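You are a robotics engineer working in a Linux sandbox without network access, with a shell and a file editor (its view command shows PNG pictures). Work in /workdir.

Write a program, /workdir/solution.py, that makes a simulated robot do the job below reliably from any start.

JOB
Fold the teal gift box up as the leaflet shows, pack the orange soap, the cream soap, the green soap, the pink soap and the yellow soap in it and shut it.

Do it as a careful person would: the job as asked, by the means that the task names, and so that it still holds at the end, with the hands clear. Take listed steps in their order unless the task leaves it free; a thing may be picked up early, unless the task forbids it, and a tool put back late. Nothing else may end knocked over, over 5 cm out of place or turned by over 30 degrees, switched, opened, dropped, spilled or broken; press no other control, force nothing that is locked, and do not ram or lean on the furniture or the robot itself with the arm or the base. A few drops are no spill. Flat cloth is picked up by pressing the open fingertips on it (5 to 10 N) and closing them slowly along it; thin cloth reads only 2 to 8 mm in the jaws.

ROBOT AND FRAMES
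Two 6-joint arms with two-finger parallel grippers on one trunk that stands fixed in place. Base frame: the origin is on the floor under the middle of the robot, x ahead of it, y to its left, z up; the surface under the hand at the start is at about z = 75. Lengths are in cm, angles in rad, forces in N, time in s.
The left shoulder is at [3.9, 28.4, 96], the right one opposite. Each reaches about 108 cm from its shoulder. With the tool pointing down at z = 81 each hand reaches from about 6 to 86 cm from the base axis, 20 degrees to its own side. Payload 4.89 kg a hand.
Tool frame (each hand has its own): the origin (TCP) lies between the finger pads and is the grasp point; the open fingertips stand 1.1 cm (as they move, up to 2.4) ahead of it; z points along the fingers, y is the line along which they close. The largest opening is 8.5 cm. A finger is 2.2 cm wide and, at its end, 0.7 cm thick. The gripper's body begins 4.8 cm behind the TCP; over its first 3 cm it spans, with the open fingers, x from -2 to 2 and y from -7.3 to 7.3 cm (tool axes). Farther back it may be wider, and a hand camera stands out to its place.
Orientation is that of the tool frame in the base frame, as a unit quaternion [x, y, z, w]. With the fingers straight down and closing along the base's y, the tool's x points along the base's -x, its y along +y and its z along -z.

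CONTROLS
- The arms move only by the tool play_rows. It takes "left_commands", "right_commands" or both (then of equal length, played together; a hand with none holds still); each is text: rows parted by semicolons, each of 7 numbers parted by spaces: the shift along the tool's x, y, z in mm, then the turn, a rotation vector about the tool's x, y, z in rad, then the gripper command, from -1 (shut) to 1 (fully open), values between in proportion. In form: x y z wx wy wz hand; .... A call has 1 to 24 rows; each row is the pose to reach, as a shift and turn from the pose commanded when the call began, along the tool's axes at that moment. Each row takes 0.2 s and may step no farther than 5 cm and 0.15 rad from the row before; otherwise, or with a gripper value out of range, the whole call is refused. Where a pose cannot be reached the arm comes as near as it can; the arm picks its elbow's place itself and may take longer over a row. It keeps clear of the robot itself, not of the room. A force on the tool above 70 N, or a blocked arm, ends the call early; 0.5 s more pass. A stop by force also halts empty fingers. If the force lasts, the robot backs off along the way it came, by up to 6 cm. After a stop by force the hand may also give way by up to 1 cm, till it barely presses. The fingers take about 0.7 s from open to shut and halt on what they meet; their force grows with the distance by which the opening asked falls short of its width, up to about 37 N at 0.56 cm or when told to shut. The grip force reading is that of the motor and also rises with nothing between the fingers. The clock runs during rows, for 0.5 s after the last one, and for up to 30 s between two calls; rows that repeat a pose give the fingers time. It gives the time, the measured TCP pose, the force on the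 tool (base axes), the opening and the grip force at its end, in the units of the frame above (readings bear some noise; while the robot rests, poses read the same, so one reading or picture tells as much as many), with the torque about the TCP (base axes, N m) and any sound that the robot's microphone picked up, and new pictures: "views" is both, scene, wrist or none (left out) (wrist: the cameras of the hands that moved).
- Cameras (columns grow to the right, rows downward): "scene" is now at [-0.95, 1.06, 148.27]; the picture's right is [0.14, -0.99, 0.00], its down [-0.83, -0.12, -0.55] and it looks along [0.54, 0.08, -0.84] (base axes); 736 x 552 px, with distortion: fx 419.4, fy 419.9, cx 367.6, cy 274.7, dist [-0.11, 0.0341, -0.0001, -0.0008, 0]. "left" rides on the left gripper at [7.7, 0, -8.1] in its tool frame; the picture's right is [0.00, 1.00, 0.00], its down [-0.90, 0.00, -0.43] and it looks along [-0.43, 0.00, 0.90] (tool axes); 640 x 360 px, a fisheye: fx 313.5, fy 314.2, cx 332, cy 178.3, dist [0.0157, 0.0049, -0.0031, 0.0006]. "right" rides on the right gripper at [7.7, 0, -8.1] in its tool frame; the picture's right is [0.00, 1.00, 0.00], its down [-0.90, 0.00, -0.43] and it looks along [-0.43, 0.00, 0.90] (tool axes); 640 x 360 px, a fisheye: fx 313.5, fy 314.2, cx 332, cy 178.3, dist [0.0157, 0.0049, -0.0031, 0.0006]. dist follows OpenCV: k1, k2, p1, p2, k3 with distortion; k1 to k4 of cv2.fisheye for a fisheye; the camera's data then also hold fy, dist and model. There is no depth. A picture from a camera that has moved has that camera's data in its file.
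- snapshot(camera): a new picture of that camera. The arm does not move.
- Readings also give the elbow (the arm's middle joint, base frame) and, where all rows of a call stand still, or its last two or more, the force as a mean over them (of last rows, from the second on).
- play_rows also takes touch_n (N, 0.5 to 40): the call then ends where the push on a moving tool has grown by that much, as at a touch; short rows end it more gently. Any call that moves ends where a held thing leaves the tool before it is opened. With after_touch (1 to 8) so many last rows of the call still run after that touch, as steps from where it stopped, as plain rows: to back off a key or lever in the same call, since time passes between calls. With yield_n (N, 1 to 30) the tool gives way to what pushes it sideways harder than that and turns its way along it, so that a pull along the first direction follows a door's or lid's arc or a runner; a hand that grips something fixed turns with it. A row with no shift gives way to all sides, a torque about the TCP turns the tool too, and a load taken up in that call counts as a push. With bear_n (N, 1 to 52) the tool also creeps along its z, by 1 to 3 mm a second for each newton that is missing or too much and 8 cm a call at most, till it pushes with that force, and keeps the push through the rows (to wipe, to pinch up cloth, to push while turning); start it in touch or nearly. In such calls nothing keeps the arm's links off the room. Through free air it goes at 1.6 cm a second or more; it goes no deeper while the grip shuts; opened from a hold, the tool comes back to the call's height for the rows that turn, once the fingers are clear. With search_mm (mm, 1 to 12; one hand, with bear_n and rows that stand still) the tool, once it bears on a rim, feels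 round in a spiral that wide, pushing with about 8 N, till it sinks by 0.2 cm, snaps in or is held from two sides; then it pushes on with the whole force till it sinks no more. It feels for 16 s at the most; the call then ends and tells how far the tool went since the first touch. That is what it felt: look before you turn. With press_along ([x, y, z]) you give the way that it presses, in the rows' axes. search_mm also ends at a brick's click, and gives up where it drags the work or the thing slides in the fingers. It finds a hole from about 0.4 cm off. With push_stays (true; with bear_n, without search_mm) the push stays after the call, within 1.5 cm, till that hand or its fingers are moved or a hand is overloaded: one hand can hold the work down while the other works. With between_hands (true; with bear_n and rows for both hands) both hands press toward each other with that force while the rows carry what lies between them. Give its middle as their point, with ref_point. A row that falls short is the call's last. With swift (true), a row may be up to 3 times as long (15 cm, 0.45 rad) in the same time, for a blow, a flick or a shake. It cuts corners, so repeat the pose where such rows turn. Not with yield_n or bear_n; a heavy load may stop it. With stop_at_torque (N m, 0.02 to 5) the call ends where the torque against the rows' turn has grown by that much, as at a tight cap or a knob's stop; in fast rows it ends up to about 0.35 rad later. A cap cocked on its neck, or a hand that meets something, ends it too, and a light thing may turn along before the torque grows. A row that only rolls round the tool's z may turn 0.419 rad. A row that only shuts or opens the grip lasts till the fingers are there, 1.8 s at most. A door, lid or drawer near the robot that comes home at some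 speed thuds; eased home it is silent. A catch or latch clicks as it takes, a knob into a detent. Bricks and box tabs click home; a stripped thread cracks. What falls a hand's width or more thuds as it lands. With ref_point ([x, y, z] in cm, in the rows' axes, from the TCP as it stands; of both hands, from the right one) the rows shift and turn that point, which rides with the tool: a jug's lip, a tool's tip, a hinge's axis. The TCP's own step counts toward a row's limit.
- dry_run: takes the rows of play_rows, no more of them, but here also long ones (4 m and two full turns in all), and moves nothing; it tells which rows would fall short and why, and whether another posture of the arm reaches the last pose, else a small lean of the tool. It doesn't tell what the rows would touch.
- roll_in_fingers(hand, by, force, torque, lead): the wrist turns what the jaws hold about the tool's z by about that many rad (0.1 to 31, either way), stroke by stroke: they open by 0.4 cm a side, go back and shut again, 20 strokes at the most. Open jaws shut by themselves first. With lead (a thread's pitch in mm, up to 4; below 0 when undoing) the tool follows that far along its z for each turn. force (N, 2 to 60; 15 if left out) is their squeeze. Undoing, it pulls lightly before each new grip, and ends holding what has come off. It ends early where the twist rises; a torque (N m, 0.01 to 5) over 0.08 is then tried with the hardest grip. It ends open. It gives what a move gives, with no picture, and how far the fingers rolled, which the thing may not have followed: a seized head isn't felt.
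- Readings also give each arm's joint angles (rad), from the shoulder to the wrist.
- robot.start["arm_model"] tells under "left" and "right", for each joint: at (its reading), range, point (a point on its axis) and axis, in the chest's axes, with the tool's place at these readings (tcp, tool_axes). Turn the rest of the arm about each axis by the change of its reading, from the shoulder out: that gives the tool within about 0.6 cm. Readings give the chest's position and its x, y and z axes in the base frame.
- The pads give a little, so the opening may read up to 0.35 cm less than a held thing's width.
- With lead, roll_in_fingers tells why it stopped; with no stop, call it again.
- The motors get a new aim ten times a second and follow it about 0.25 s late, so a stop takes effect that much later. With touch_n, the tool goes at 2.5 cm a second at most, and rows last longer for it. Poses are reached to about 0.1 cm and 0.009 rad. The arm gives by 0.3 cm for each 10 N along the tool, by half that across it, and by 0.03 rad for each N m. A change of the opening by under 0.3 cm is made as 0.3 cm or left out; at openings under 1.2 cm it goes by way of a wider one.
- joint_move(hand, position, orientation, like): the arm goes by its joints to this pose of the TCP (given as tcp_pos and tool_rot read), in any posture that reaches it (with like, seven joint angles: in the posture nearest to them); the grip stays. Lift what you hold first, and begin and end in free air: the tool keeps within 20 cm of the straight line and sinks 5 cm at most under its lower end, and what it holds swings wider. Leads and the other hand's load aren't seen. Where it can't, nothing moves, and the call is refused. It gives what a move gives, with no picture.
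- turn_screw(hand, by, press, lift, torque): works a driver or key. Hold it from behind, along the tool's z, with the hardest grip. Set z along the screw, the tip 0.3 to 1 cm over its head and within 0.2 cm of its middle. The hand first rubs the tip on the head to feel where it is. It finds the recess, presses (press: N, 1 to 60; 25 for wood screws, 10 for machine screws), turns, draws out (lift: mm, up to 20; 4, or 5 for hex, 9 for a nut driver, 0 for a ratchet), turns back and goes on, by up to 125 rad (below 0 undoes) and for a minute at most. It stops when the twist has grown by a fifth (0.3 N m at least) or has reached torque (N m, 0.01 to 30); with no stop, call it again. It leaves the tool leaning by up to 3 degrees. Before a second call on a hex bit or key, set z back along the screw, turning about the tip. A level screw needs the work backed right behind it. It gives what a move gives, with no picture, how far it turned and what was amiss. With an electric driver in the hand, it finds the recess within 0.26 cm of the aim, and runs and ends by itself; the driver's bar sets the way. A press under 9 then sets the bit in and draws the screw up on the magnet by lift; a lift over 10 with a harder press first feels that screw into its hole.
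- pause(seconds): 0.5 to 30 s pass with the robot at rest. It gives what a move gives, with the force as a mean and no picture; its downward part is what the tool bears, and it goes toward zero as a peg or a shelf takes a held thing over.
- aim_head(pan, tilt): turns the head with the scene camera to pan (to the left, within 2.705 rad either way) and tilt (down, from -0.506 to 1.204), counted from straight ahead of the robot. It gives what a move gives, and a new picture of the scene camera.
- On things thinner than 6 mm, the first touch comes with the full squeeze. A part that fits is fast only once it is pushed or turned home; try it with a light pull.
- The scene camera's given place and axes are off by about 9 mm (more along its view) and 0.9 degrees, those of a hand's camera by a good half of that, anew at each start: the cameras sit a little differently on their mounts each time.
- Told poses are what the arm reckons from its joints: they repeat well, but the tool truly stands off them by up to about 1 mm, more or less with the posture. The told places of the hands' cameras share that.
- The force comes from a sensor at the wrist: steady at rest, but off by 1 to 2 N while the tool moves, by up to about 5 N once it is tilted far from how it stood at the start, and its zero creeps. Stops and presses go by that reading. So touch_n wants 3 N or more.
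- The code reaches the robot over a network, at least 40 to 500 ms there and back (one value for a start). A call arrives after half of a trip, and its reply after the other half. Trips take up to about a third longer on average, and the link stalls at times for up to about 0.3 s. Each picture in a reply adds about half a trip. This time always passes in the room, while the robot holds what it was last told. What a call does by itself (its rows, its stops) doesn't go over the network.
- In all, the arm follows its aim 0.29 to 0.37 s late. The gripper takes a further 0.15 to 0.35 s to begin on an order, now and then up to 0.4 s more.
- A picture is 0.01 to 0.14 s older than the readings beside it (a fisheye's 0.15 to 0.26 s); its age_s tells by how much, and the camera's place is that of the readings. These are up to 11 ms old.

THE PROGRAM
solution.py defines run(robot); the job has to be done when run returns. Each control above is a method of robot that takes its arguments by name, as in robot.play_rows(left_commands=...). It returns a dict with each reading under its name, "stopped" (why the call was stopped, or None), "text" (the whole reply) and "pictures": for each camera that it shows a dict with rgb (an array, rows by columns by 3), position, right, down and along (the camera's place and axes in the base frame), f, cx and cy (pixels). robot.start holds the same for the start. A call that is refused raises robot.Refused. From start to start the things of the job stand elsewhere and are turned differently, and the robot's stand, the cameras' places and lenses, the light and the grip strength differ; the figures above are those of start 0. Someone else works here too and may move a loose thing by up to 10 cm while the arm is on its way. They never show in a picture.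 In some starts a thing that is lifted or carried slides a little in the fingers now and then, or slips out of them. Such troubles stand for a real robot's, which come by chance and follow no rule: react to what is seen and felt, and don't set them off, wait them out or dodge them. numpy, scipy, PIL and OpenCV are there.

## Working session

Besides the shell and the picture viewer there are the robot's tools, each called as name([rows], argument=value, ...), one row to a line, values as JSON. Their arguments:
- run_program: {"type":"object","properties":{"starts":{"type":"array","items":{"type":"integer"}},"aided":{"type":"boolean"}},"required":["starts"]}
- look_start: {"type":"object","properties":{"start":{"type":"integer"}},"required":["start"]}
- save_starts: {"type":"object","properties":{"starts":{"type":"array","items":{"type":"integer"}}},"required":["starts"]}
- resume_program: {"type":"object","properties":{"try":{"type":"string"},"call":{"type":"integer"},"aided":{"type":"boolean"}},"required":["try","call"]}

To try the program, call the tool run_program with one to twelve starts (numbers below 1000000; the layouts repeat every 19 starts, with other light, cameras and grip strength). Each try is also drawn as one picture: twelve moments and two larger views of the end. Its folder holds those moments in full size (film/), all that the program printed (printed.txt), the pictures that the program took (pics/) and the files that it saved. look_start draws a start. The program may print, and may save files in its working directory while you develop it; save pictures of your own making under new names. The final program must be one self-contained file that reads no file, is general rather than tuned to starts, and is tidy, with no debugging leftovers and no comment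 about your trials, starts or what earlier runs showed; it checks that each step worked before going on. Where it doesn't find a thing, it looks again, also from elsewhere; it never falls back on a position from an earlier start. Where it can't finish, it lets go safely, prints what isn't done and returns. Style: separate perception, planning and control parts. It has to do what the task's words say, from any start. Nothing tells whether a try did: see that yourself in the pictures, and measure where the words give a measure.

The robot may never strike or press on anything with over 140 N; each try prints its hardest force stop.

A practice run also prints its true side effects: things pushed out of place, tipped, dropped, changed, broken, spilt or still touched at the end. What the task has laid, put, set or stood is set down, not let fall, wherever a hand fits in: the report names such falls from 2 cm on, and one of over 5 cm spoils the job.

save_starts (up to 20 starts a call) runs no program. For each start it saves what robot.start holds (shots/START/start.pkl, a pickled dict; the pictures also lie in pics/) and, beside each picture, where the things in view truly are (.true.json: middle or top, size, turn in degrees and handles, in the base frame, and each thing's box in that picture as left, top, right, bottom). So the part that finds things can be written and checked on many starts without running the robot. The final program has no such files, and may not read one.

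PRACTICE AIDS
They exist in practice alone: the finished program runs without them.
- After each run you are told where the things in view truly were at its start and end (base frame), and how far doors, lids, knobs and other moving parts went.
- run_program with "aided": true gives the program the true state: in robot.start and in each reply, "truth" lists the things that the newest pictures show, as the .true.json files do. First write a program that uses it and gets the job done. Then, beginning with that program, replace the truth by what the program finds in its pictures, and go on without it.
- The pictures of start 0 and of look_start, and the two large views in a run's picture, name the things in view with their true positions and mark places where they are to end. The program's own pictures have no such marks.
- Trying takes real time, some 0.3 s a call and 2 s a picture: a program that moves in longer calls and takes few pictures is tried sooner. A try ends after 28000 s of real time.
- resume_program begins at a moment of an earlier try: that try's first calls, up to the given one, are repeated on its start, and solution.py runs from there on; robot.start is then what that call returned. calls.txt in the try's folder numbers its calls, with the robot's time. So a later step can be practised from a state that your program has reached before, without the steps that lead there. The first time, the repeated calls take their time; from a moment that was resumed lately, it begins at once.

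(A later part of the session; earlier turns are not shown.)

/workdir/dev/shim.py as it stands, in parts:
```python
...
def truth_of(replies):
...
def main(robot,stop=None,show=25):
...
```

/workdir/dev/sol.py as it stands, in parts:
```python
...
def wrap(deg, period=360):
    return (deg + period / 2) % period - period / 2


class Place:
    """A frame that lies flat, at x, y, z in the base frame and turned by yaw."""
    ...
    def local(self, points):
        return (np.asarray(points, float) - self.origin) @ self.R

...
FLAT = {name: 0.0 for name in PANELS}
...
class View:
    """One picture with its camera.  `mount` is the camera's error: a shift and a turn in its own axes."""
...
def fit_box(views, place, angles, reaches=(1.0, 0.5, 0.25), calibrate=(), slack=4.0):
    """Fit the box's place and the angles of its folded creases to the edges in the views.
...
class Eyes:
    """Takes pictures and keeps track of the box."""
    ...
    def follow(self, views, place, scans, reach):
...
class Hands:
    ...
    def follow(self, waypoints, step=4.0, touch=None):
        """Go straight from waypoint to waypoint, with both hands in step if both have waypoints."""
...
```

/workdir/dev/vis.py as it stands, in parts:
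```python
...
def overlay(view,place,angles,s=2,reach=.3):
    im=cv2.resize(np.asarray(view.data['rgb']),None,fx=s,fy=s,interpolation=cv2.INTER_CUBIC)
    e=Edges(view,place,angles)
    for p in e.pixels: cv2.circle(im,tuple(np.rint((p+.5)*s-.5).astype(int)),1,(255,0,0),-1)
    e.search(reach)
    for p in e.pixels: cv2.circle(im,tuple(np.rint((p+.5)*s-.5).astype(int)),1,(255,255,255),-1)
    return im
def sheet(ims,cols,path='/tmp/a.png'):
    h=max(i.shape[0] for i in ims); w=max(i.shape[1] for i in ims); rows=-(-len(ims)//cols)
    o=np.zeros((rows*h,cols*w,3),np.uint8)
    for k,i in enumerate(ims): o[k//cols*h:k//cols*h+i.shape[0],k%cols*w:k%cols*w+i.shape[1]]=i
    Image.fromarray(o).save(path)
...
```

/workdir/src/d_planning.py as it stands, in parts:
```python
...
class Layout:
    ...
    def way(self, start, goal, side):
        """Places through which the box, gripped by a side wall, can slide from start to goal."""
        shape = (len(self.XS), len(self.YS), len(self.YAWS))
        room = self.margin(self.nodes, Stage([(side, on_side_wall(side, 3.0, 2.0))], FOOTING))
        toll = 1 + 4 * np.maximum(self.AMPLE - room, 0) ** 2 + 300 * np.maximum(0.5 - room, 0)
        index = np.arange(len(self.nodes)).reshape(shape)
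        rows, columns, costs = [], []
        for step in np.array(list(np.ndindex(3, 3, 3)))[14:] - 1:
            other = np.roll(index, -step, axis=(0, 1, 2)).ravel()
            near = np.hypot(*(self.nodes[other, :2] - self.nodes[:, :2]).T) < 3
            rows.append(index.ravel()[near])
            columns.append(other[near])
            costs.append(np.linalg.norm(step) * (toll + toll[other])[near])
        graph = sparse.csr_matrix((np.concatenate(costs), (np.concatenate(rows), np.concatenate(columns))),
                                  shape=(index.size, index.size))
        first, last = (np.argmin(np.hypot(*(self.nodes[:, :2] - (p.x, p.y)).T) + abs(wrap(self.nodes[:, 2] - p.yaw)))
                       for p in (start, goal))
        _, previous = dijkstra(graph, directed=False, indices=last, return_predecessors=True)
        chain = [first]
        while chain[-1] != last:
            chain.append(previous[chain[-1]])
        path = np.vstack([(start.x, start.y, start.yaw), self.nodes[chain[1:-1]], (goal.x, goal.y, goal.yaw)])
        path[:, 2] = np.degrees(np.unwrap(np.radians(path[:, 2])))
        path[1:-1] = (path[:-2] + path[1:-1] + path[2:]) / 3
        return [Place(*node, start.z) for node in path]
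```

```bash
cd /workdir/dev; cat shim.py build.py replay.py rs.sh lg.py vis.py t4.py mont.py; cat ../solution.py; ls ../runs | tail -5; ls ../runs/053*
```

```text
"""Development wrapper: logs each step and compares what is seen with the truth."""
import sys, time, traceback; sys.path.insert(0,'/workdir/dev')
import sol, numpy as np, pickle
from sol import *
from replay import Rec
NAMES={'lid flap':'flap','left lid wing':'left wing','right lid wing':'right wing'}
SH={'floor':'FL','left side':'LS','right side':'RS','left front ear':'LF','left back ear':'LB','right front ear':'RF','right back ear':'RB','front wall':'FW','wall top':'WT','inner wall':'IW','back wall':'BW','lid':'LID','flap':'FLAP','left wing':'LW','right wing':'RW'}
def truth_of(replies):
    place=None; ang={}; soaps={}
    for r in replies:
        for t in (r.get('truth') or []) if isinstance(r,dict) else []:
            n=t['name']
            if n=='teal gift box': place=Place(t['centre'][0],t['centre'][1],t['yaw'],75.); ang['floor']=t['tilt']
            elif n.startswith('teal') and 'now' in t: ang[NAMES.get(n[14:],n[14:])]=t['now']
            elif n.endswith('soap'): soaps[n[:-5]]=t
    return place,ang,soaps
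def install(R,out,stop=None,override=False):
    def P(*a): out.append('[%d] '%len(R.log)+' '.join(map(str,a)))
    look0=Eyes.look; state={'ang':{}}
    def look(self,cams,*scans,**kw):
        n=len(R.log); rec=dict(call=n,cams=cams,scans=scans,kw=kw,place=(self.place.x,self.place.y,self.place.yaw,self.place.z),angles=dict(self.angles),mounts={k:v.copy() for k,v in self.mounts.items()})
        R.looks.append(rec)
        try: seen=look0(self,cams,*scans,**kw)
        except Failure: P('look FAILED'); raise
        tp,ta,_=truth_of([r for _,_,r in R.log[n:]]); p=self.place
        txt='  look sup %.2f'%seen.support
        if tp:
            e=tp.local(p.origin); txt+=' err %.2f %.2f %.1f'%(e[0],e[1],wrap(p.yaw-tp.yaw))
            for k,a in ta.items():
                if abs(a-state['ang'].get(k,0))>2.5 or abs(a-self.angles[k])>4: txt+=' %s=%.0f(%.0f)'%(SH[k],a,self.angles[k]); state['ang'][k]=a
        else:
            txt+=' at %.1f %.1f %.1f'%(p.x,p.y,p.yaw)
            for k,a in self.angles.items():
                if abs(a-state['ang'].get(k,0))>2.5: txt+=' %s=%.0f'%(SH[k],a); state['ang'][k]=a
        P(txt); return seen
    Eyes.look=look
    cal0=Eyes.calibrate
    def cal(self,views):
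        ok=cal0(self,views); tp,_,_=truth_of([r for _,_,r in R.log[-30:]]); p=self.place
        P('calib',ok,'z %.2f'%p.z,'at %.1f %.1f %.1f'%(p.x,p.y,p.yaw),*(['err %.2f %.2f %.2f'%(p.x-tp.x,p.y-tp.y,wrap(p.yaw-tp.yaw))] if tp else [])); return ok
    Eyes.calibrate=cal
    play0=Hands.play
    def play(self,paths,touch=None):
        try: play0(self,paths,touch)
        except Stopped as e:
            P('  STOP',str(e)[:70],str(self.reply.get(str(e),''))[:110]); raise
        finally:
            if self.reply.get('heard'): P('  heard',self.reply['heard'])
    Hands.play=play
    def traced(cls,name):
        f=getattr(cls,name)
        def g(self,*a,**k):
            if name==stop: raise SystemExit
            if name in('slide','drag'): P(' ',name,*['(%.0f %.0f %.0f)'%(p.x,p.y,p.yaw) for p in(self.eyes.place,a[-1])])
            else: P(name,*[x for x in a if isinstance(x,(int,str))],'t=%.0f'%self.hands.reply['time'])
            return f(self,*a,**k)
        setattr(cls,name,g)
    for n in('fold_side','fold_ears','roll_front','raise_back','fold_wing','fold_flap','stand_lid','pack','shut'): traced(Job,n)
    traced(Bench,'slide'); traced(Bench,'drag')
    return P
def main(robot,stop=None,show=25):
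    R=Rec(robot); R.looks=[]; out=[]; install(R,out,stop); t=time.time()
    try: sol.run(R)
    except SystemExit: pass
    except Exception: out.append(traceback.format_exc()[-900:])
    finally:
        open('trace.txt','w').write('\n'.join(out)+'\n')
        print('\n'.join(out[-show:]) if show else '','\nreal %.0f s'%(time.time()-t),time.strftime('%H:%M:%S'),{k:round(v) for k,v in R.spent.items()}); R.save()
import glob,sys
def source(): return ''.join(open(f).read() for f in sorted(glob.glob('/workdir/src/[a-z]_*.py')))
open('/workdir/dev/sol.py','w').write(source())
if 'final' in sys.argv: open('/workdir/solution.py','w').write(source())
"""Development only: records replies, and feeds them back when a try is resumed."""
import time, sys, pickle, os, json, atexit
class Rec:
    def __init__(s,robot):
        s._r=robot; s.Refused=robot.Refused; s.log=[]; s.spent={}; s.pre=[]; s.start=robot.start
        if robot.start.get('time',1)!=0.0 and os.path.exists('/workdir/dev/resume.json'):
            j=json.load(open('/workdir/dev/resume.json'))
            d=pickle.load(open('/workdir/'+j['try']+'/log.pkl','rb'))
            s.start=d['start']; s.pre=d['log'][:j['call']]; s.out=sys.stdout; sys.stdout=open(os.devnull,'w')
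    def replaying(s): return len(s.log)<len(s.pre)
    def save(s): pickle.dump({'start':s.start,'log':s.log,'looks':getattr(s,'looks',[])},open('log.pkl','wb'))
    def __getattr__(s,name):
        def call(**kw):
            i=len(s.log)
            if i<len(s.pre):
                n,k,r=s.pre[i]
                if n!=name or k!=kw: print(file=s.out,end=' ');s.out.write('!! differs %d '%(i+1)) and 0 and print('!! replay differs at call',i+1,name,n)
                if i+1==len(s.pre): sys.stdout=s.out; print('==== resumed after call',i+1)
            else:
                t=time.time()
                try: r=getattr(s._r,name)(**kw); s.spent[name]=s.spent.get(name,0)+time.time()-t
                except s.Refused as e: r=('refused',str(e))
            s.log.append((name,kw,r))
            if isinstance(r,tuple): raise s.Refused(r[1])
            return r
        return call
#!/bin/bash
echo "{\"try\":\"runs/$1\",\"call\":$2}" > /workdir/dev/resume.json
import pickle,sys,numpy as np
d=pickle.load(open(f'/workdir/runs/{sys.argv[1]}/log.pkl','rb')); a,b=int(sys.argv[2]),int(sys.argv[3])
for i,(n,k,r) in enumerate(d['log'][a-1:b],a):
    if n=='snapshot' or not isinstance(r,dict): print(i,n,k); continue
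    hs=[h for h in('left','right') if h+'_commands' in k]
    print(i,n[:4],'t%.1f'%r['time'],*['%s[%d] %s w%.2f'%(h[0],k[h+'_commands'].count(';')+1,r[h+'_tcp_pos'],r[h+'_opening']) for h in hs],'FL',r['left_ft_force'],'FR',r['right_ft_force'],(r['stopped'] or '')[:60],r.get('heard') or '')
import sys; sys.path.insert(0,'/workdir/dev')
from sol import *
import pickle, json, time, glob
from PIL import Image
NAMES={'lid flap':'flap','left lid wing':'left wing','right lid wing':'right wing'}
def truth_box(things,place=None,angles=None):
    angles=dict(angles or FLAT)
    for t in things:
        n=t['name']
        if n=='teal gift box': place=Place(t['centre'][0],t['centre'][1],t['yaw'],75.)
        elif n.startswith('teal') and 'now' in t: angles[NAMES.get(n[14:],n[14:])]=t['now']
    return place,angles
def overlay(view,place,angles,s=2,reach=.3):
    im=cv2.resize(np.asarray(view.data['rgb']),None,fx=s,fy=s,interpolation=cv2.INTER_CUBIC)
    e=Edges(view,place,angles)
    for p in e.pixels: cv2.circle(im,tuple(np.rint((p+.5)*s-.5).astype(int)),1,(255,0,0),-1)
    e.search(reach)
    for p in e.pixels: cv2.circle(im,tuple(np.rint((p+.5)*s-.5).astype(int)),1,(255,255,255),-1)
    return im
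def sheet(ims,cols,path='/tmp/a.png'):
    h=max(i.shape[0] for i in ims); w=max(i.shape[1] for i in ims); rows=-(-len(ims)//cols)
    o=np.zeros((rows*h,cols*w,3),np.uint8)
    for k,i in enumerate(ims): o[k//cols*h:k//cols*h+i.shape[0],k%cols*w:k%cols*w+i.shape[1]]=i
    Image.fromarray(o).save(path)
def shot(s):
    st=pickle.load(open(f'/workdir/shots/{s}/start.pkl','rb')); T=[]
    for cam in('scene','left','right'): T+=json.load(open(f'/workdir/shots/{s}/pics/000_{cam}.true.json'))['things']
    return st,T
from t2 import *
for s in range(19):
    st,T,tp,v,soaps,arms,tb=setup(s); L=Layout(tb,arms,FLAT); t=time.time()
    side,g=L.first_fold(tp); o=['%.1f %.1f'%(L.margin_at(tp,side_stage(-1)),L.margin_at(tp,side_stage(1))),'first %d shift %.0f %.0f m %.1f'%(side,g.x-tp.x,g.y-tp.y,L.margin_at(g,side_stage(side)))]
    A={**FLAT,HANDS[side]+' side':86}; L=Layout(tb,arms,A); p=L.best_place([side_stage(-side),ear_stage(-side),ear_stage(side),FRONT_STAGE],g)
    o.append('-> (%d %d %d) %.1f'%(p.x,p.y,p.yaw,L.margin_at(p,side_stage(-side))))
    if p is not g:
        w=L.way(g,p,side); o.append('way %d min %.1f card %.1f'%(len(w),min(L.margin_at(q,Stage([(side,on_side_wall(side,3,2))],FOOTING)) for q in w),min(L.card_margin(np.array([[q.x,q.y,q.yaw] for q in w])))))
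    print(s,*o,'t%.0f'%(time.time()-t),flush=True)
import sys,glob
from PIL import Image, ImageDraw
def mont(files,out,cols=2,scale=1.0,crop=None):
    ims=[Image.open(f).convert('RGB') for f in files]
    if crop: ims=[im.crop(crop) if im.size[0]==736 else im for im in ims]
    ims=[im.resize((int(im.size[0]*scale),int(im.size[1]*scale)),Image.LANCZOS) for im in ims]
    w=max(i.size[0] for i in ims); h=max(i.size[1] for i in ims)
    W=Image.new('RGB',(w*cols,h*((len(ims)+cols-1)//cols)))
    for k,(f,im) in enumerate(zip(files,ims)):
        ImageDraw.Draw(im).text((4,4),f.split('/')[-1],fill=(255,255,0)); W.paste(im,((k%cols)*w,(k//cols)*h))
    W.save(out)
if __name__=='__main__':
    import argparse
    p=argparse.ArgumentParser(); p.add_argument('files',nargs='+'); p.add_argument('-c',type=int,default=2); p.add_argument('-s',type=float,default=1); p.add_argument('-o',default='/tmp/a.png'); p.add_argument('--crop',default=None)
    a=p.parse_args(); mont(a.files,a.o,a.c,a.s,tuple(map(int,a.crop.split(','))) if a.crop else None)
import sys; sys.path.insert(0,'/workdir/dev')
import shim
def run(robot): shim.main(robot,show=120)
049_start4
050_start4
051_start4
052_start4
053_start14
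calls.txt
film
film.png
log.pkl
pics
printed.txt
solution.py
trace.txt
```

View /workdir/start0/pics/000_scene.png

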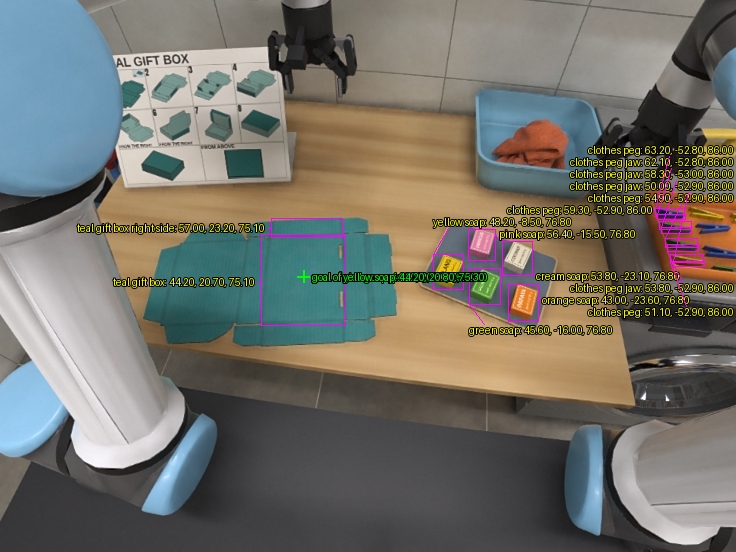

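```bash
cd /workdir; sed -i 's/rows, columns, costs = \[\], \[\]$/rows, columns, costs = [], [], []/' src/d_planning.py; grep -n "rows, columns, costs" src/d_planning.py; cd dev; python3 build.py; time python3 t4.py; cat ../runs/051_start4/printed.txt | tail -30; nproc
```

```text
344:        rows, columns, costs = [], [], []
0 2.1 -2.8 first -1 shift 0 0 m 2.1 -> (43 19 -100) 3.2 way 23 min 3.0 card 2.5 t3
1 -2.2 1.5 first 1 shift 0 0 m 1.5 -> (52 6 -80) 4.9 way 7 min 1.5 card 1.0 t3
2 -7.9 1.5 first 1 shift 0 0 m 1.5 -> (46 15 -90) 3.2 way 8 min 3.7 card 3.2 t3
3 0.3 -0.5 first -1 shift 2 0 m 2.3 -> (39 18 -90) 3.5 way 4 min 4.6 card 4.1 t3
4 5.5 0.7 first -1 shift 0 0 m 5.5 -> (43 9 -90) 3.1 way 4 min 5.2 card 4.7 t3
5 -5.9 -8.8 first 1 shift -8 -8 m 2.5 -> (52 21 -90) 4.0 way 18 min 3.0 card 2.5 t3
6 2.1 2.0 first 1 shift 0 0 m 2.0 -> (47 18 -105) 2.1 t1
7 1.5 1.5 first 1 shift 0 0 m 1.5 -> (48 6 -81) 1.5 t0
8 2.6 7.6 first 1 shift 0 0 m 7.6 -> (49 18 -90) 5.9 way 7 min 7.6 card 7.5 t3
9 5.0 1.8 first 1 shift 0 0 m 1.8 -> (38 15 -92) 5.0 t0
10 -3.5 0.7 first 1 shift 0 0 m 0.7 -> (48 19 -90) 3.5 way 4 min 1.6 card 1.1 t3
11 -0.5 1.5 first 1 shift 0 0 m 1.5 -> (49 24 -90) 4.0 way 9 min 1.5 card 1.0 t3
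12 -1.4 -0.5 first -1 shift -4 0 m 2.1 -> (52 21 -80) 3.1 way 7 min 2.1 card 1.6 t3
13 4.5 9.0 first 1 shift 0 0 m 9.0 -> (41 23 -104) 4.5 t1
14 0.2 3.2 first 1 shift 0 0 m 3.2 -> (49 6 -85) 7.3 way 9 min 3.2 card 2.7 t3
15 1.2 1.2 first 1 shift 0 0 m 1.2 -> (45 22 -104) 3.3 t1
16 1.5 1.5 first 1 shift 0 0 m 1.5 -> (34 16 -91) 2.3 t1
17 3.9 2.1 first 1 shift 0 0 m 2.1 -> (40 21 -92) 3.9 t1
18 1.5 1.5 first 1 shift 0 0 m 1.5 -> (38 21 -92) 1.5 t1
==== resumed after call 322
[322]  [45.9, 2.4, 75.1] -108.0 0 RW=89 LW=92 RS=89.3 LS=89.8 LID=63 FLAP=79 WT=85 IW=94.1 FW=89.4
[323] released L [-1. -0.  0.] R [-0.2 -0.7  0. ]
[325]  [45.6, 2.3, 75.1] -108.0 0 RW=87.1 LW=87.6 RS=89.2 LS=89.8 LID=62.9 FLAP=79 LB=92.1 WT=85 IW=94.1 FW=89.4 BW=90.6 RB=91.7
[328]  [45.6, 2.3, 75.1] -108.0 0 WT=85 FLAP=79 RW=87.1 FW=89.4 IW=94.1 RS=89.2 LID=62.9 LW=87.6 RB=91.7 LS=89.8
[330] guide L [-0.4 -1.3  8.7] R [-0.7 -0.7  1.3]
[332]  [45.7, 2.3, 75.1] -109.0 0 WT=85 FLAP=101.6 IW=94.1 FW=89.4 RW=86.8 LID=62.6 RS=88.9 LS=89.8 RB=91.7
[333] 160 L [-0.2 -1.5  8.5] R [0.5 1.2 3.8]
[335]  [45.7, 2.3, 75.1] -109.0 0 FLAP=106.9 WT=85 IW=94.1 FW=89.4 RW=87 RS=88.9 LID=67.1 LW=87.6 LS=89.7 RB=91.7
[336] 165 L [-0.2 -1.5  8.5] R [0.2 0.8 3.3]
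[338]  [45.7, 2.3, 75.1] -109.0 0 FLAP=111.8 WT=85 RW=87.1 IW=94.1 FW=89.4 RS=88.9 LID=72.5 LW=87.6 LS=89.7 RB=91.7 BW=90.6
[339] 170 L [-0.4 -2.   8.5] R [-1.1  3.6  9.3]
[341]  [45.7, 2.3, 75.1] -109.0 0 FLAP=112 WT=85 RW=87.2 IW=94.1 FW=89.4 RS=88.9 LID=77.7 LW=87.6 LS=89.7 RB=91.7 BW=89.1
[344] left off [45.7, 2.3, 75.1] -109.0 0 RW=87.3 RS=88.9 FLAP=96.3 WT=85 LID=78.7 RB=91.7 FW=89.4 IW=94.1 BW=90.3 LW=87.6 LS=89.7 RF=89.6
[345] 175 L [0.  0.9 0.4] R [-1.2 -0.6  2.2]
[347]  [45.7, 2.3, 75.1] -109.0 0 RW=87.4 RS=88.9 RF=89.6 WT=85 FLAP=95.1 LID=83.3 RB=91.7 FW=89.4 IW=94.1 BW=90.6 LS=89.7 LW=87.7
[348] 180 L [0.1 0.9 0.4] R [-0.2 -2.1  3.7]
[350]  [45.7, 2.3, 75.1] -109.0 0 RW=87.6 RS=89 RF=89.6 WT=85 LID=88.4 RB=91.6 FLAP=91.7 FW=89.4 IW=94.1 BW=90.5 LW=87.7 LS=89.7
[351] 183 L [0.  0.9 0.4] R [-1.1 -2.4  4.3]
[353]  [45.7, 2.3, 75.1] -109.0 0 RW=87.7 RS=89.4 RF=89.6 WT=85 LID=91.2 RB=91.4 FW=89.4 IW=94.1 FLAP=89.1 BW=90.4 LW=87.8 LS=89.7
[354] 185 L [0.2 0.8 0.3] R [-1.  -2.3  8.7]
[356]  [45.7, 2.3, 75.1] -109.0 0 RW=87.8 RS=89.5 RF=89.6 WT=85 LID=92.3 RB=91.1 FW=89.4 FLAP=88 IW=94.1 BW=90.2 LW=87.8 LS=89.7
[360] up [45.7, 2.3, 75.1] -109.0 0 RW=87.8 RS=89.5 RF=89.6 WT=85 LID=92.7 RB=90.4 FW=89.4 IW=94.1 FLAP=87.4 BW=89.7 LW=87.8 LS=89.7
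[364] up [45.7, 2.3, 75.1] -109.0 0 WT=85 FW=89.4 IW=94.1 FLAP=87.4 RW=87.8 RS=89.5 RF=89.6 LID=92.7 RB=90.4 LW=87.8 LS=89.7 BW=89.7
[368] later [45.7, 2.3, 75.1] -109.0 0 WT=85 FW=89.4 IW=94.1 FLAP=87.4 RW=87.8 RS=89.5 LID=92.7 RB=90.4 LW=87.8 LS=89.7 BW=89.7
2
real	1m22.567s
user	1m15.109s
sys	0m11.048s
```

```bash
cd /workdir; cat > solution.py <<'E'
import sys; sys.path.insert(0,'/workdir/dev')
import shim
def run(robot): shim.main(robot,stop='fold_ears',show=40)
E
```

```text
(no output)
```

run_program(starts=[0,5,12], aided=true)

```text
start 0: the program ran to its end; ended at 241 s after 87 calls; force stops 0; side effects: soap box is still touched; picture: runs/054_start0/film.png
truly, at the start (base frame, cm): teal gift box middle [44.2, 20.7, 75.1], turned 11.0 degrees; orange soap middle [43.0, -23.6, 76.8], turned -16.0 degrees; teal gift box inside top [44.2, 20.8, 75.3], turned 11.0 degrees; cream soap middle [53.8, -23.1, 76.8], turned -23.0 degrees; green soap middle [45.6, -16.0, 76.8], turned -21.0 degrees; pink soap middle [56.4, -15.5, 76.8], turned -14.0 degrees; yellow soap middle [48.2, -8.5, 76.8], turned -18.0 degrees; clothes peg jaw middle [53.8, -52.9, 86.0], turned to -0.0 degrees (shut 0.0, open 18.0); clothes peg middle [54.9, -52.9, 86.0], turned -92.0 degrees; clothes peg middle [51.1, -52.9, 86.0], turned -89.0 degrees; clothes peg jaw middle [50.0, -52.9, 86.0], turned to -0.0 degrees (shut 0.0, open 18.0); clothes peg jaw middle [58.3, -53.0, 86.0], turned to -0.0 degrees (shut 0.0, open 18.0); clothes peg middle [59.3, -52.9, 86.0], turned -91.0 degrees; clothes peg jaw middle [62.1, -52.8, 86.0], turned to -0.0 degrees (shut 0.0, open 18.0); clothes peg middle [63.2, -52.8, 86.0], turned -89.0 degrees; teal gift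 box right side middle [57.0, 23.2, 75.1], turned to 0.0 degrees (shut 90.0, open 0.0)
truly, at the end (base frame, cm): teal gift box middle [43.7, 19.4, 75.1], turned -100.0 degrees; orange soap middle [43.0, -23.6, 76.8], turned -16.0 degrees; teal gift box inside top [43.9, 19.4, 75.3], turned -100.0 degrees; cream soap middle [53.8, -23.1, 76.8], turned -23.0 degrees; green soap middle [45.6, -16.0, 76.8], turned -21.0 degrees; pink soap middle [56.4, -15.5, 76.8], turned -14.0 degrees; yellow soap middle [48.2, -8.5, 76.8], turned -18.0 degrees; teal gift box left side middle [45.6, 29.9, 77.6], turned to 89.7 degrees (shut 90.0, open 0.0); teal gift box front wall middle [33.3, 21.3, 75.2], turned to 0.0 degrees (shut 90.0, open 0.0); teal gift box back wall middle [54.1, 17.6, 75.1], turned to 0.0 degrees (shut 90.0, open 0.0); teal gift box left front ear middle [36.0, 33.5, 77.5], turned to -39.3 degrees (shut 90.0, open 0.0); teal gift box left back ear middle [55.6, 29.9, 77.5], turned to -39.3 degrees (shut 90.0, open 0.0); teal gift box right side middle [41.8, 8.8, 77.6], turned to 87.3 degrees (shut 90.0, open 0.0); teal gift box wall top middle [30.6, 21.7, 75.2], turned to -0.0 degrees (shut 90.0, open 0.0); teal gift box inner wall middle [27.9, 22.2, 75.2], turned to -0.0 degrees (shut 90.0, open 0.0); teal gift box right front ear middle [31.2, 10.0, 77.5], turned to -13.3 degrees (shut 90.0, open 0.0)
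truly, parts that move: clothes peg jaw turns from 0 (shut) to 18 (open) degrees: -0 at the start, -0 to -0 on the way, -0 at the end; clothes peg jaw turns from 0 (shut) to 18 (open) degrees: -0 at the start, -0 to -0 on the way, -0 at the end; clothes peg jaw turns from 0 (shut) to 18 (open) degrees: -0 at the start, -0 to -0 on the way, -0 at the end; clothes peg jaw turns from 0 (shut) to 18 (open) degrees: -0 at the start, -0 to -0 on the way, -0 at the end; teal gift box right side turns from 90 (shut) to 0 (open) degrees: 0 at the start, 0 to 146.5 on the way, 87.3 at the end; clothes peg jaw turns from 0 (shut) to 18 (open) degrees: -0 at the start, -0 to -0 on the way, -0 at the end; teal gift box right lid wing turns from 90 (shut) to 0 (open) degrees: 0 at the start, 0 to 0 on the way, 0 at the end; clothes peg jaw turns from 0 (shut) to 18 (open) degrees: -0 at the start, -0 to -0 on the way, -0 at the end
[8]   STOP stopped in row 8 (left hand): the force on the tool changed by as much 
[24] calib True z 74.96 at 44.2 20.7 11.1 err -0.03 -0.03 0.14
[24] fold_side -1 t=49
[33]   look sup 0.61 err -0.42 -0.08 0.2
[47]   look sup 0.58 err -0.12 -0.06 0.7 LS=85(74) LF=-6(0)
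[55]   look sup 0.44 err -0.17 -0.03 0.9 LS=94(90) LF=-39(0)
[55]   slide (44 21 12) (44 20 -100)
[59]   look sup 0.74 err -0.48 -0.07 -0.0 LS=94(90) LF=-39(0) LB=-39(0)
[67]   look sup 0.80 err -0.07 -0.22 0.6 LS=90(90) LF=-39(0) LB=-39(0)
[67] fold_side 1 t=189
[74]   look sup 0.47 err -0.06 -0.26 0.3 LF=-39(0) LB=-39(0)
[87]   look sup 0.53 err -0.04 -0.13 0.2 LF=-39(0) LB=-39(0) RS=87(90) RF=-13(0) 
real 955 s 18:01:59 {'play_rows': 622, 'aim_head': 4, 'snapshot': 47, 'pause': 269}

start 5: the program ran to its end; ended at 54 s after 23 calls; force stops 0; side effects: none; picture: runs/054_start5/film.png
truly, at the start (base frame, cm): teal gift box middle [51.8, 30.5, 75.1], turned -8.0 degrees; orange soap middle [62.4, -10.7, 76.8], turned 180.0 degrees; teal gift box inside top [51.8, 30.7, 75.3], turned -8.0 degrees; cream soap middle [52.2, -14.1, 76.8], turned 173.0 degrees; green soap middle [62.0, -18.7, 76.8], turned 175.0 degrees; pink soap middle [51.8, -22.1, 76.8], turned -178.0 degrees; yellow soap middle [61.5, -26.7, 76.8], turned 178.0 degrees; soap board middle [57.0, -18.4, 75.4], turned 177.0 degrees; teal gift box front wall middle [50.3, 20.0, 75.1], turned to -0.0 degrees (shut 90.0, open 0.0); teal gift box wall top middle [49.9, 17.3, 75.1], turned to -0.0 degrees (shut 90.0, open 0.0); teal gift box inner wall middle [49.5, 14.7, 75.1], turned to -0.0 degrees (shut 90.0, open 0.0); teal gift box right front ear middle [63.2, 18.0, 75.1], turned to -0.0 degrees (shut 90.0, open 0.0); clothes peg middle [56.1, -47.9, 86.0], turned -89.0 degrees; clothes peg jaw middle [55.0, -47.9, 86.0], turned to -0.0 degrees (shut 0.0, open 18.0); clothes peg jaw middle [58.8, -47.9, 86.0], turned to -0.0 degrees (shut 0.0, open 18.0); teal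 gift box right side middle [64.7, 28.7, 75.1], turned to 0.0 degrees (shut 90.0, open 0.0)
truly, at the end (base frame, cm): teal gift box middle [51.8, 30.5, 75.2], turned -8.0 degrees; orange soap middle [62.4, -10.7, 76.8], turned 180.0 degrees; teal gift box inside top [51.8, 30.7, 75.3], turned -8.0 degrees; cream soap middle [52.2, -14.1, 76.8], turned 173.0 degrees; green soap middle [62.0, -18.7, 76.8], turned 175.0 degrees; pink soap middle [51.8, -22.1, 76.8], turned -178.0 degrees; teal gift box front wall middle [50.3, 20.0, 75.2], turned to 0.0 degrees (shut 90.0, open 0.0); teal gift box wall top middle [49.9, 17.3, 75.2], turned to -0.0 degrees (shut 90.0, open 0.0); teal gift box inner wall middle [49.5, 14.7, 75.1], turned to -0.0 degrees (shut 90.0, open 0.0); teal gift box left side middle [38.8, 32.3, 75.2], turned to 0.0 degrees (shut 90.0, open 0.0); teal gift box right side middle [64.7, 28.7, 75.2], turned to 0.0 degrees (shut 90.0, open 0.0); teal gift box back wall middle [53.2, 41.0, 75.2], turned to 0.0 degrees (shut 90.0, open 0.0); teal gift box lid middle [54.6, 50.9, 75.2], turned to -0.0 degrees (shut 90.0, open 0.0); teal gift box left lid wing middle [42.8, 52.9, 75.2], turned to 0.0 degrees (shut 90.0, open 0.0); teal gift box left front ear middle [37.3, 21.7, 75.2], turned to 0.0 degrees (shut 90.0, open 0.0); teal gift box right front ear middle [63.2, 18.0, 75.2], turned to 0.0 degrees (shut 90.0, open 0.0)
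truly, parts that move: teal gift box front wall turns from 90 (shut) to 0 (open) degrees: -0 at the start, -0 to -0 on the way, 0 at the end; teal gift box wall top turns from 90 (shut) to 0 (open) degrees: -0 at the start, -0 to -0 on the way, -0 at the end; teal gift box inner wall turns from 90 (shut) to 0 (open) degrees: -0 at the start, -0 to -0 on the way, -0 at the end; teal gift box right front ear turns from 90 (shut) to 0 (open) degrees: -0 at the start, -0 to -0 on the way, 0 at the end; clothes peg jaw turns from 0 (shut) to 18 (open) degrees: -0 at the start, -0 to -0 on the way, -0 at the end; clothes peg jaw turns from 0 (shut) to 18 (open) degrees: -0 at the start, -0 to -0 on the way, -0 at the end; teal gift box right side turns from 90 (shut) to 0 (open) degrees: 0 at the start, 0 to 0 on the way, 0 at the end; clothes peg jaw turns from 0 (shut) to 18 (open) degrees: -0 at the start, -0 to -0 on the way, -0 at the end
Not done: right hand out of reach, approached as far as the arm can
[8]   STOP stopped in row 8 (left hand): the force on the tool changed by as much 
[23]   STOP right hand out of reach, approached as far as the arm can row 2 (row 2: joint 3 at its end (1 is at the shoulder); short by 1.8 cm and 0.0 rad) 
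real 136 s 17:48:20 {'play_rows': 110, 'aim_head': 5, 'snapshot': 20}

start 12: the program ran to its end; ended at 230 s after 91 calls; force stops 0; side effects: soap box is still touched; picture: runs/054_start12/film.png
truly, at the start (base frame, cm): teal gift box middle [53.6, 17.4, 75.1], turned -109.0 degrees; orange soap middle [56.3, -10.0, 76.8], turned 154.0 degrees; teal gift box inside top [53.8, 17.4, 75.3], turned -109.0 degrees; cream soap middle [45.6, -8.6, 76.8], turned 147.0 degrees; green soap middle [52.4, -17.0, 76.8], turned 149.0 degrees; pink soap middle [41.7, -15.6, 76.8], turned 156.0 degrees; yellow soap middle [48.5, -23.9, 76.8], turned 152.0 degrees; clothes peg middle [68.2, -42.8, 86.0], turned -89.0 degrees; clothes peg jaw middle [67.1, -42.8, 86.0], turned to -0.0 degrees (shut 0.0, open 18.0); clothes peg middle [64.3, -42.9, 86.0], turned -91.0 degrees; clothes peg jaw middle [63.3, -43.0, 86.0], turned to -0.0 degrees (shut 0.0, open 18.0); clothes peg middle [59.9, -42.9, 86.0], turned -92.0 degrees; clothes peg jaw middle [58.8, -42.9, 86.0], turned to -0.0 degrees (shut 0.0, open 18.0); clothes peg jaw middle [68.3, -51.6, 86.0], turned to -0.0 degrees (shut 0.0, open 18.0); clothes peg middle [69.4, -51.7, 86.0], turned -98.0 degrees; clothes peg middle [65.7, -51.9, 86.0], turned -81.0 degrees
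truly, at the end (base frame, cm): teal gift box middle [51.2, 18.0, 75.1], turned -90.0 degrees; orange soap middle [56.3, -10.0, 76.8], turned 154.0 degrees; teal gift box inside top [51.4, 18.0, 75.3], turned -90.0 degrees; cream soap middle [45.6, -8.6, 76.8], turned 147.0 degrees; green soap middle [52.4, -17.0, 76.8], turned 149.0 degrees; pink soap middle [41.7, -15.6, 76.8], turned 156.0 degrees; yellow soap middle [48.5, -23.9, 76.8], turned 152.0 degrees; teal gift box right side middle [51.2, 7.2, 77.6], turned to 87.3 degrees (shut 90.0, open 0.0); teal gift box front wall middle [40.7, 18.0, 75.2], turned to 0.0 degrees (shut 90.0, open 0.0); teal gift box back wall middle [61.8, 18.0, 75.1], turned to 0.0 degrees (shut 90.0, open 0.0); teal gift box right front ear middle [40.6, 6.6, 77.5], turned to -13.2 degrees (shut 90.0, open 0.0); teal gift box right back ear middle [61.7, 6.6, 77.5], turned to -13.2 degrees (shut 90.0, open 0.0); teal gift box wall top middle [37.9, 18.0, 75.2], turned to 0.0 degrees (shut 90.0, open 0.0); teal gift box left side middle [51.2, 28.6, 77.6], turned to 92.6 degrees (shut 90.0, open 0.0); teal gift box inner wall middle [35.2, 18.0, 75.2], turned to -0.0 degrees (shut 90.0, open 0.0); teal gift box left back ear middle [61.3, 30.0, 77.6], turned to -33.0 degrees (shut 90.0, open 0.0)
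truly, parts that move: clothes peg jaw turns from 0 (shut) to 18 (open) degrees: -0 at the start, -0 to -0 on the way, -0 at the end; clothes peg jaw turns from 0 (shut) to 18 (open) degrees: -0 at the start, -0 to -0 on the way, -0 at the end; clothes peg jaw turns from 0 (shut) to 18 (open) degrees: -0 at the start, -0 to -0 on the way, -0 at the end; clothes peg jaw turns from 0 (shut) to 18 (open) degrees: -0 at the start, -0 to -0 on the way, -0 at the end; clothes peg jaw turns from 0 (shut) to 18 (open) degrees: -0 at the start, -0 to -0 on the way, -0 at the end; clothes peg jaw turns from 0 (shut) to 18 (open) degrees: -0 at the start, -0 to -0 on the way, -0 at the end; clothes peg jaw turns from 0 (shut) to 18 (open) degrees: -0 at the start, -0 to -0 on the way, -0 at the end; clothes peg jaw turns from 0 (shut) to 18 (open) degrees: -0 at the start, -0 to -0 on the way, -0 at the end
[8]   STOP stopped in row 8 (left hand): the force on the tool changed by as much 
[23] calib True z 75.05 at 53.6 17.5 -109.3 err 0.04 0.07 -0.34
[23]   drag (54 17 -109) (51 21 -109)
[31]   look sup 0.75 err -0.11 -0.00 -0.8
[31] fold_side 1 t=61
[38]   look sup 0.63 err -0.04 -0.02 -0.9
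[51]   look sup 0.71 err 0.14 -0.01 -0.6 RS=87(89) RF=-13(0)
[51]   slide (51 21 -110) (51 18 -90)
[54]   look sup 0.72 err -0.13 -0.15 -0.9 RB=-13(0) RF=-13(0)
[61]   look sup 0.72 err -0.08 -0.17 -0.6 RF=-13(0) RB=-13(0)
[61] fold_side -1 t=134
[69]   look sup 0.66 err -0.07 -0.13 -0.2 RF=-13(0) RB=-13(0)
[83]   look sup 0.61 err -0.03 -0.03 -0.1 RF=-13(0) RB=-13(0) LS=85(79) LB=-8(0)
[91]   look sup 0.62 err -0.09 0.02 -0.2 RF=-13(0) RB=-13(0) LS=93(92) LB=-33(0) 
real 901 s 18:01:05 {'play_rows': 592, 'aim_head': 4, 'snapshot': 42, 'pause': 252}
```

```bash
cd /workdir/dev; cat > lk.py <<'E'
"""Replays a logged look: lk.py run call [overlay]"""
from vis import *
import shim
def load(run):
    return pickle.load(open(glob.glob(f'/workdir/runs/{run}*')[0]+'/log.pkl','rb'))
def truth_at(d,n,m):
    """truth accumulated up to call m"""
    ang=dict(FLAT); tp=None
    for name,k,r in d['log'][:m]:
        p,a,_=shim.truth_of([r])
        if p: tp=p
        ang.update(a)
    return tp,ang
def views_of(d,L):
    n=L['call']; vs=[]
    for name,k,r in d['log'][n:n+len(L['cams'])]:
        c=k['camera']; vs.append(View(c,r['pictures'][c],L['mounts'][c].copy()))
    return vs
def err(tp,p):
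    e=tp.local(p.origin); return '%.2f %.2f %.1f'%(e[0],e[1],wrap(p.yaw-tp.yaw))
if __name__=='__main__':
    d=load(sys.argv[1]); L=min(d['looks'],key=lambda L:abs(L['call']+len(L['cams'])-int(sys.argv[2])))
    vs=views_of(d,L); tp,ta=truth_at(d,L['call'],L['call']+len(vs))
    E=Eyes(None); E.place=Place(*L['place']); E.angles=L['angles']
    s=E.follow(vs,E.place,L['scans'],L['kw'].get('reach',1.0))
    print('both',err(tp,s.place),'%.2f'%s.support,{k:(round(a),round(ta[k])) for k,a in s.angles.items() if a or abs(ta[k])>2})
    for v in vs:
        q=E.follow([v],E.place,L['scans'],L['kw'].get('reach',1.0)); print(v.camera,err(tp,q.place),'%.2f'%q.support,{k:(round(a),round(ta[k])) for k,a in q.angles.items() if a},np.round(v.mount,3))
    sheet([overlay(v,s.place,s.angles,1.5) for v in vs]+([overlay(v,Place(tp.x,tp.y,tp.yaw,s.place.z),ta,1.5) for v in vs] if len(sys.argv)>3 else []),2)
E
python3 lk.py 054_start0 33; python3 lk.py 054_start0 47 t
```

```text
both -0.42 -0.08 0.2 0.61 {}
left -0.42 -0.08 0.2 0.71 {} [ 0.657  0.215  0.261  0.    -0.003 -0.011]
right 0.01 -0.15 0.1 0.70 {} [ 0.215 -0.264 -0.202 -0.006 -0.005  0.003]
both -0.12 -0.06 0.7 0.58 {'left side': (74, 85), 'left front ear': (0, -6), 'left back ear': (0, -6)}
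left -0.40 -0.06 0.1 0.49 {'left side': (96, 85)} [ 0.657  0.215  0.261  0.    -0.003 -0.011]
right 0.04 -0.01 -0.0 0.75 {'left side': (25, 85)} [ 0.215 -0.264 -0.202 -0.006 -0.005  0.003]
```

View /tmp/a.png

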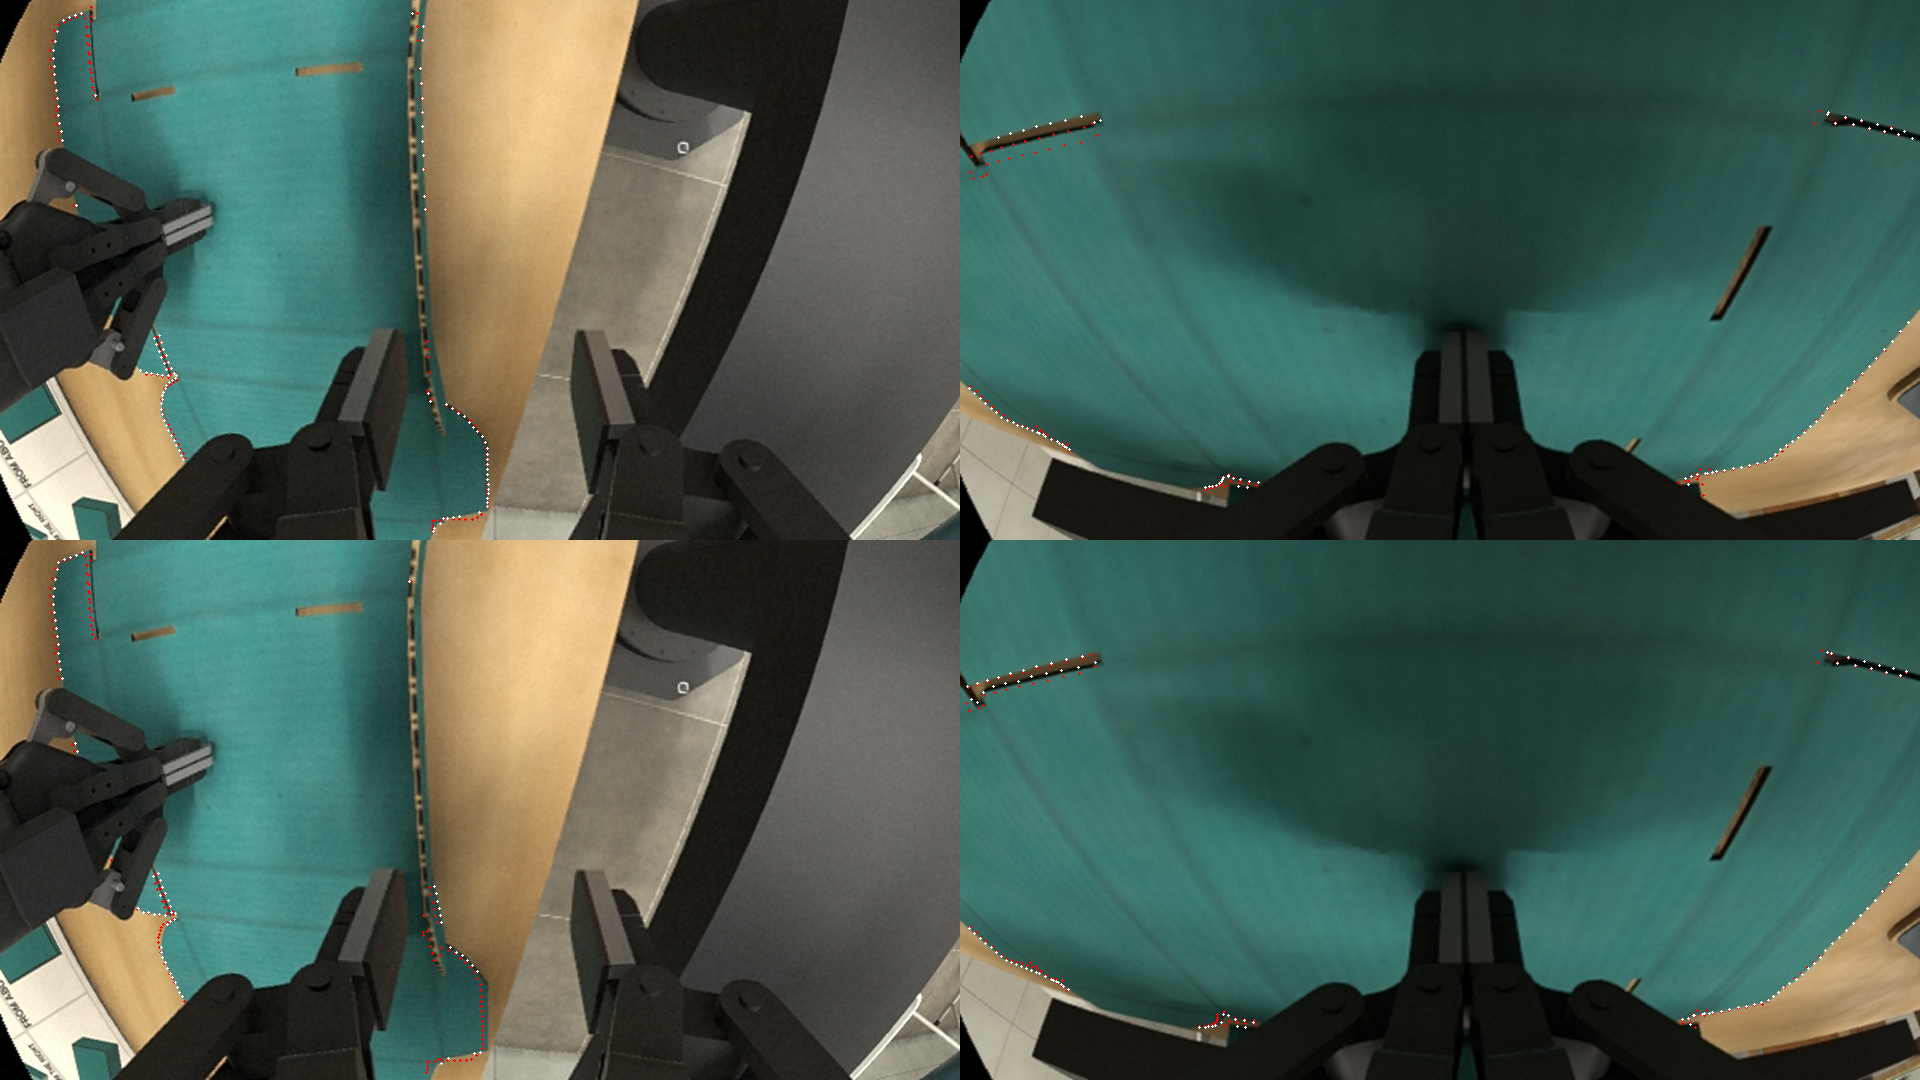

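```bash
cd /workdir/dev; cat > t5.py <<'E'
from lk import *
d=load(sys.argv[1]); M=d['looks'][0]['mounts']
print({k:np.round(v,3) for k,v in M.items()})
for i,(n,k,r) in enumerate(d['log']):
    if n=='snapshot' and isinstance(r,dict):
        c=k['camera']; tp,ta=truth_at(d,i,i+1)
        if tp is None or c=='scene': continue
        pic=r['pictures'][c]; v=View(c,pic,M[c].copy()); z=d['looks'][0]['place'][3]
        s=fit_box([v],Place(tp.x,tp.y,tp.yaw,z),ta,(1,.5,.25),slack=.1)
        e=(s.place.origin-tp.origin); R=Rotation.from_quat(r[c+'_tool_rot']).as_matrix() if c+'_tool_rot' in r else None
        print(i+1,c,'cam',np.round(v.told_origin,1),'right',np.round(v.told_axes[:,0],2),'err base',np.round(e[:2],2),'%.1f'%wrap(s.place.yaw-tp.yaw),'sup %.2f'%s.support,'age',pic.get('age_s'))
E
python3 t5.py 054_start0; python3 t5.py 054_start12
```

```text
{'scene': array([-0.323,  0.465,  0.318,  0.003,  0.001, -0.005]), 'left': array([ 0.657,  0.215,  0.261,  0.   , -0.003, -0.011]), 'right': array([ 0.215, -0.264, -0.202, -0.006, -0.005,  0.003])}
10 left cam [27.7 25.4 99.3] right [-0.  1. -0.] err base [-0.04  0.01] 0.2 sup 0.84 age 0.232
12 left cam [ 27.7  25.4 113.3] right [-0.  1. -0.] err base [-0.03 -0.04] 0.1 sup 0.81 age 0.258
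14 left cam [ 43.4  40.1 113.3] right [ 1.  0. -0.] err base [ 0.04 -0.48] 0.1 sup 0.81 age 0.253
18 right cam [27.8 25.5 99.3] right [ 0.  1. -0.] err base [-0.02  0.01] 0.2 sup 0.80 age 0.199
20 right cam [ 27.8  25.5 113.4] right [0. 1. 0.] err base [-0.02 -0.04] 0.2 sup 0.81 age 0.208
22 right cam [ 43.5  10.8 113.4] right [-1.  0. -0.] err base [ 0.  -0.1] 0.0 sup 0.79 age 0.2
32 left cam [31.8 10.4 99.2] right [-0.98 -0.19 -0.  ] err base [-0.4  -0.16] 0.2 sup 0.70 age 0.242
33 right cam [57.6 23.3 83.1] right [ 0.19 -0.98 -0.  ] err base [ 0.04 -0.13] 0.1 sup 0.70 age 0.193
46 left cam [31.5 10.2 99.3] right [-0.98 -0.19  0.  ] err base [-0.36 -0.13] 0.1 sup 0.61 age 0.248
47 right cam [57.7 23.3 83.1] right [ 0.19 -0.98 -0.  ] err base [0.04 0.  ] -0.0 sup 0.75 age 0.206
54 left cam [31.8 10.2 99.3] right [-0.98 -0.21 -0.  ] err base [-0.46 -0.06] -0.2 sup 0.77 age 0.247
55 right cam [57.6 23.3 83.1] right [ 0.19 -0.98 -0.  ] err base [ 0.01 -0.01] 0.0 sup 0.80 age 0.204
59 left cam [35.1 10.9 96.3] right [-0.98 -0.21 -0.  ] err base [-0.5  0. ] -0.4 sup 0.82 age 0.257
67 left cam [37.7 31.3 98.4] right [ 0.18  0.98 -0.  ] err base [-0.14  0.09] 0.5 sup 0.79 age 0.239
73 left cam [45.6 33.1 82.9] right [ 0.99 -0.16  0.01] err base [ 0.11 -0.14] 0.4 sup 0.57 age 0.236
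74 right cam [33.6  6.9 99.3] right [0.16 0.99 0.  ] err base [-0.15  0.3 ] -0.3 sup 0.77 age 0.194
86 left cam [45.6 33.  82.9] right [ 0.99 -0.16  0.01] err base [ 0.19 -0.18] 0.4 sup 0.59 age 0.256
87 right cam [33.5  7.  99.2] right [0.16 0.99 0.  ] err base [-0.01  0.12] 0.0 sup 0.71 age 0.217
{'scene': array([-0.558, -1.106,  0.896,  0.015, -0.011, -0.004]), 'left': array([ 0.131,  0.104,  0.461,  0.005, -0.001,  0.005]), 'right': array([-3.880e-01,  1.620e-01, -1.082e+00,  1.000e-03,  1.300e-02,
        1.000e-03])}
10 left cam [40.2 13.5 99.4] right [0.01 1.   0.  ] err base [-0.02  0.11] -0.5 sup 0.81 age 0.185
12 left cam [ 40.2  13.6 113.4] right [0.01 1.   0.  ] err base [0.01 0.03] -0.4 sup 0.80 age 0.199
14 left cam [ 55.9  28.2 113.4] right [ 1.  0. -0.] err base [ 0.26 -0.03] -0.2 sup 0.78 age 0.204
17 right cam [40.2 13.6 99.4] right [0. 1. 0.] err base [0.02 0.09] -0.3 sup 0.79 age 0.231
19 right cam [ 40.1  13.6 113.4] right [0. 1. 0.] err base [0.01 0.08] -0.3 sup 0.77 age 0.245
21 right cam [ 55.8  -1.  113.4] right [-1.    0.01  0.  ] err base [0.06 0.09] -0.4 sup 0.79 age 0.25
30 left cam [ 43.   21.4 103. ] right [0. 1. 0.] err base [-0.02  0.13] -0.8 sup 0.82 age 0.2
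37 left cam [55.3 34.7 83. ] right [ 0.94 -0.34  0.01] err base [ 0.15 -0.24] -0.9 sup 0.74 age 0.205
38 right cam [38.6 11.1 99.3] right [0.34 0.94 0.  ] err base [-0.06  0.08] -0.9 sup 0.66 age 0.236
50 left cam [55.3 34.6 82.9] right [ 0.94 -0.34  0.01] err base [ 0.11 -0.26] -0.9 sup 0.77 age 0.195
51 right cam [38.6 11.1 99.3] right [ 0.34  0.94 -0.  ] err base [-0.11 -0.09] -0.7 sup 0.63 age 0.259
54 right cam [39.8 14.1 96.4] right [ 0.34  0.94 -0.  ] err base [-0.11  0.17] -0.9 sup 0.73 age 0.259
61 right cam [43.3  7.3 98.6] right [ 0.  1. -0.] err base [-0.16  0.07] -0.5 sup 0.72 age 0.23
68 left cam [43.6 32.  99.3] right [0.01 1.   0.  ] err base [-0.11  0.05] -0.1 sup 0.81 age 0.2
69 right cam [50.9  4.2 83. ] right [-1.    0.01 -0.02] err base [-0.13  0.07] -0.3 sup 0.75 age 0.254
82 left cam [43.6 32.  99.4] right [0. 1. 0.] err base [-0.11 -0.1 ] 0.2 sup 0.86 age 0.211
83 right cam [50.8  4.2 83. ] right [-1.    0.01 -0.02] err base [-0.03  0.09] -0.2 sup 0.78 age 0.255
90 left cam [43.6 32.  99.4] right [ 0.  1. -0.] err base [0.07 0.1 ] -0.5 sup 0.73 age 0.193
91 right cam [50.9  4.2 82.9] right [-1.    0.01 -0.02] err base [0.04 0.08] -0.3 sup 0.79 age 0.247
```

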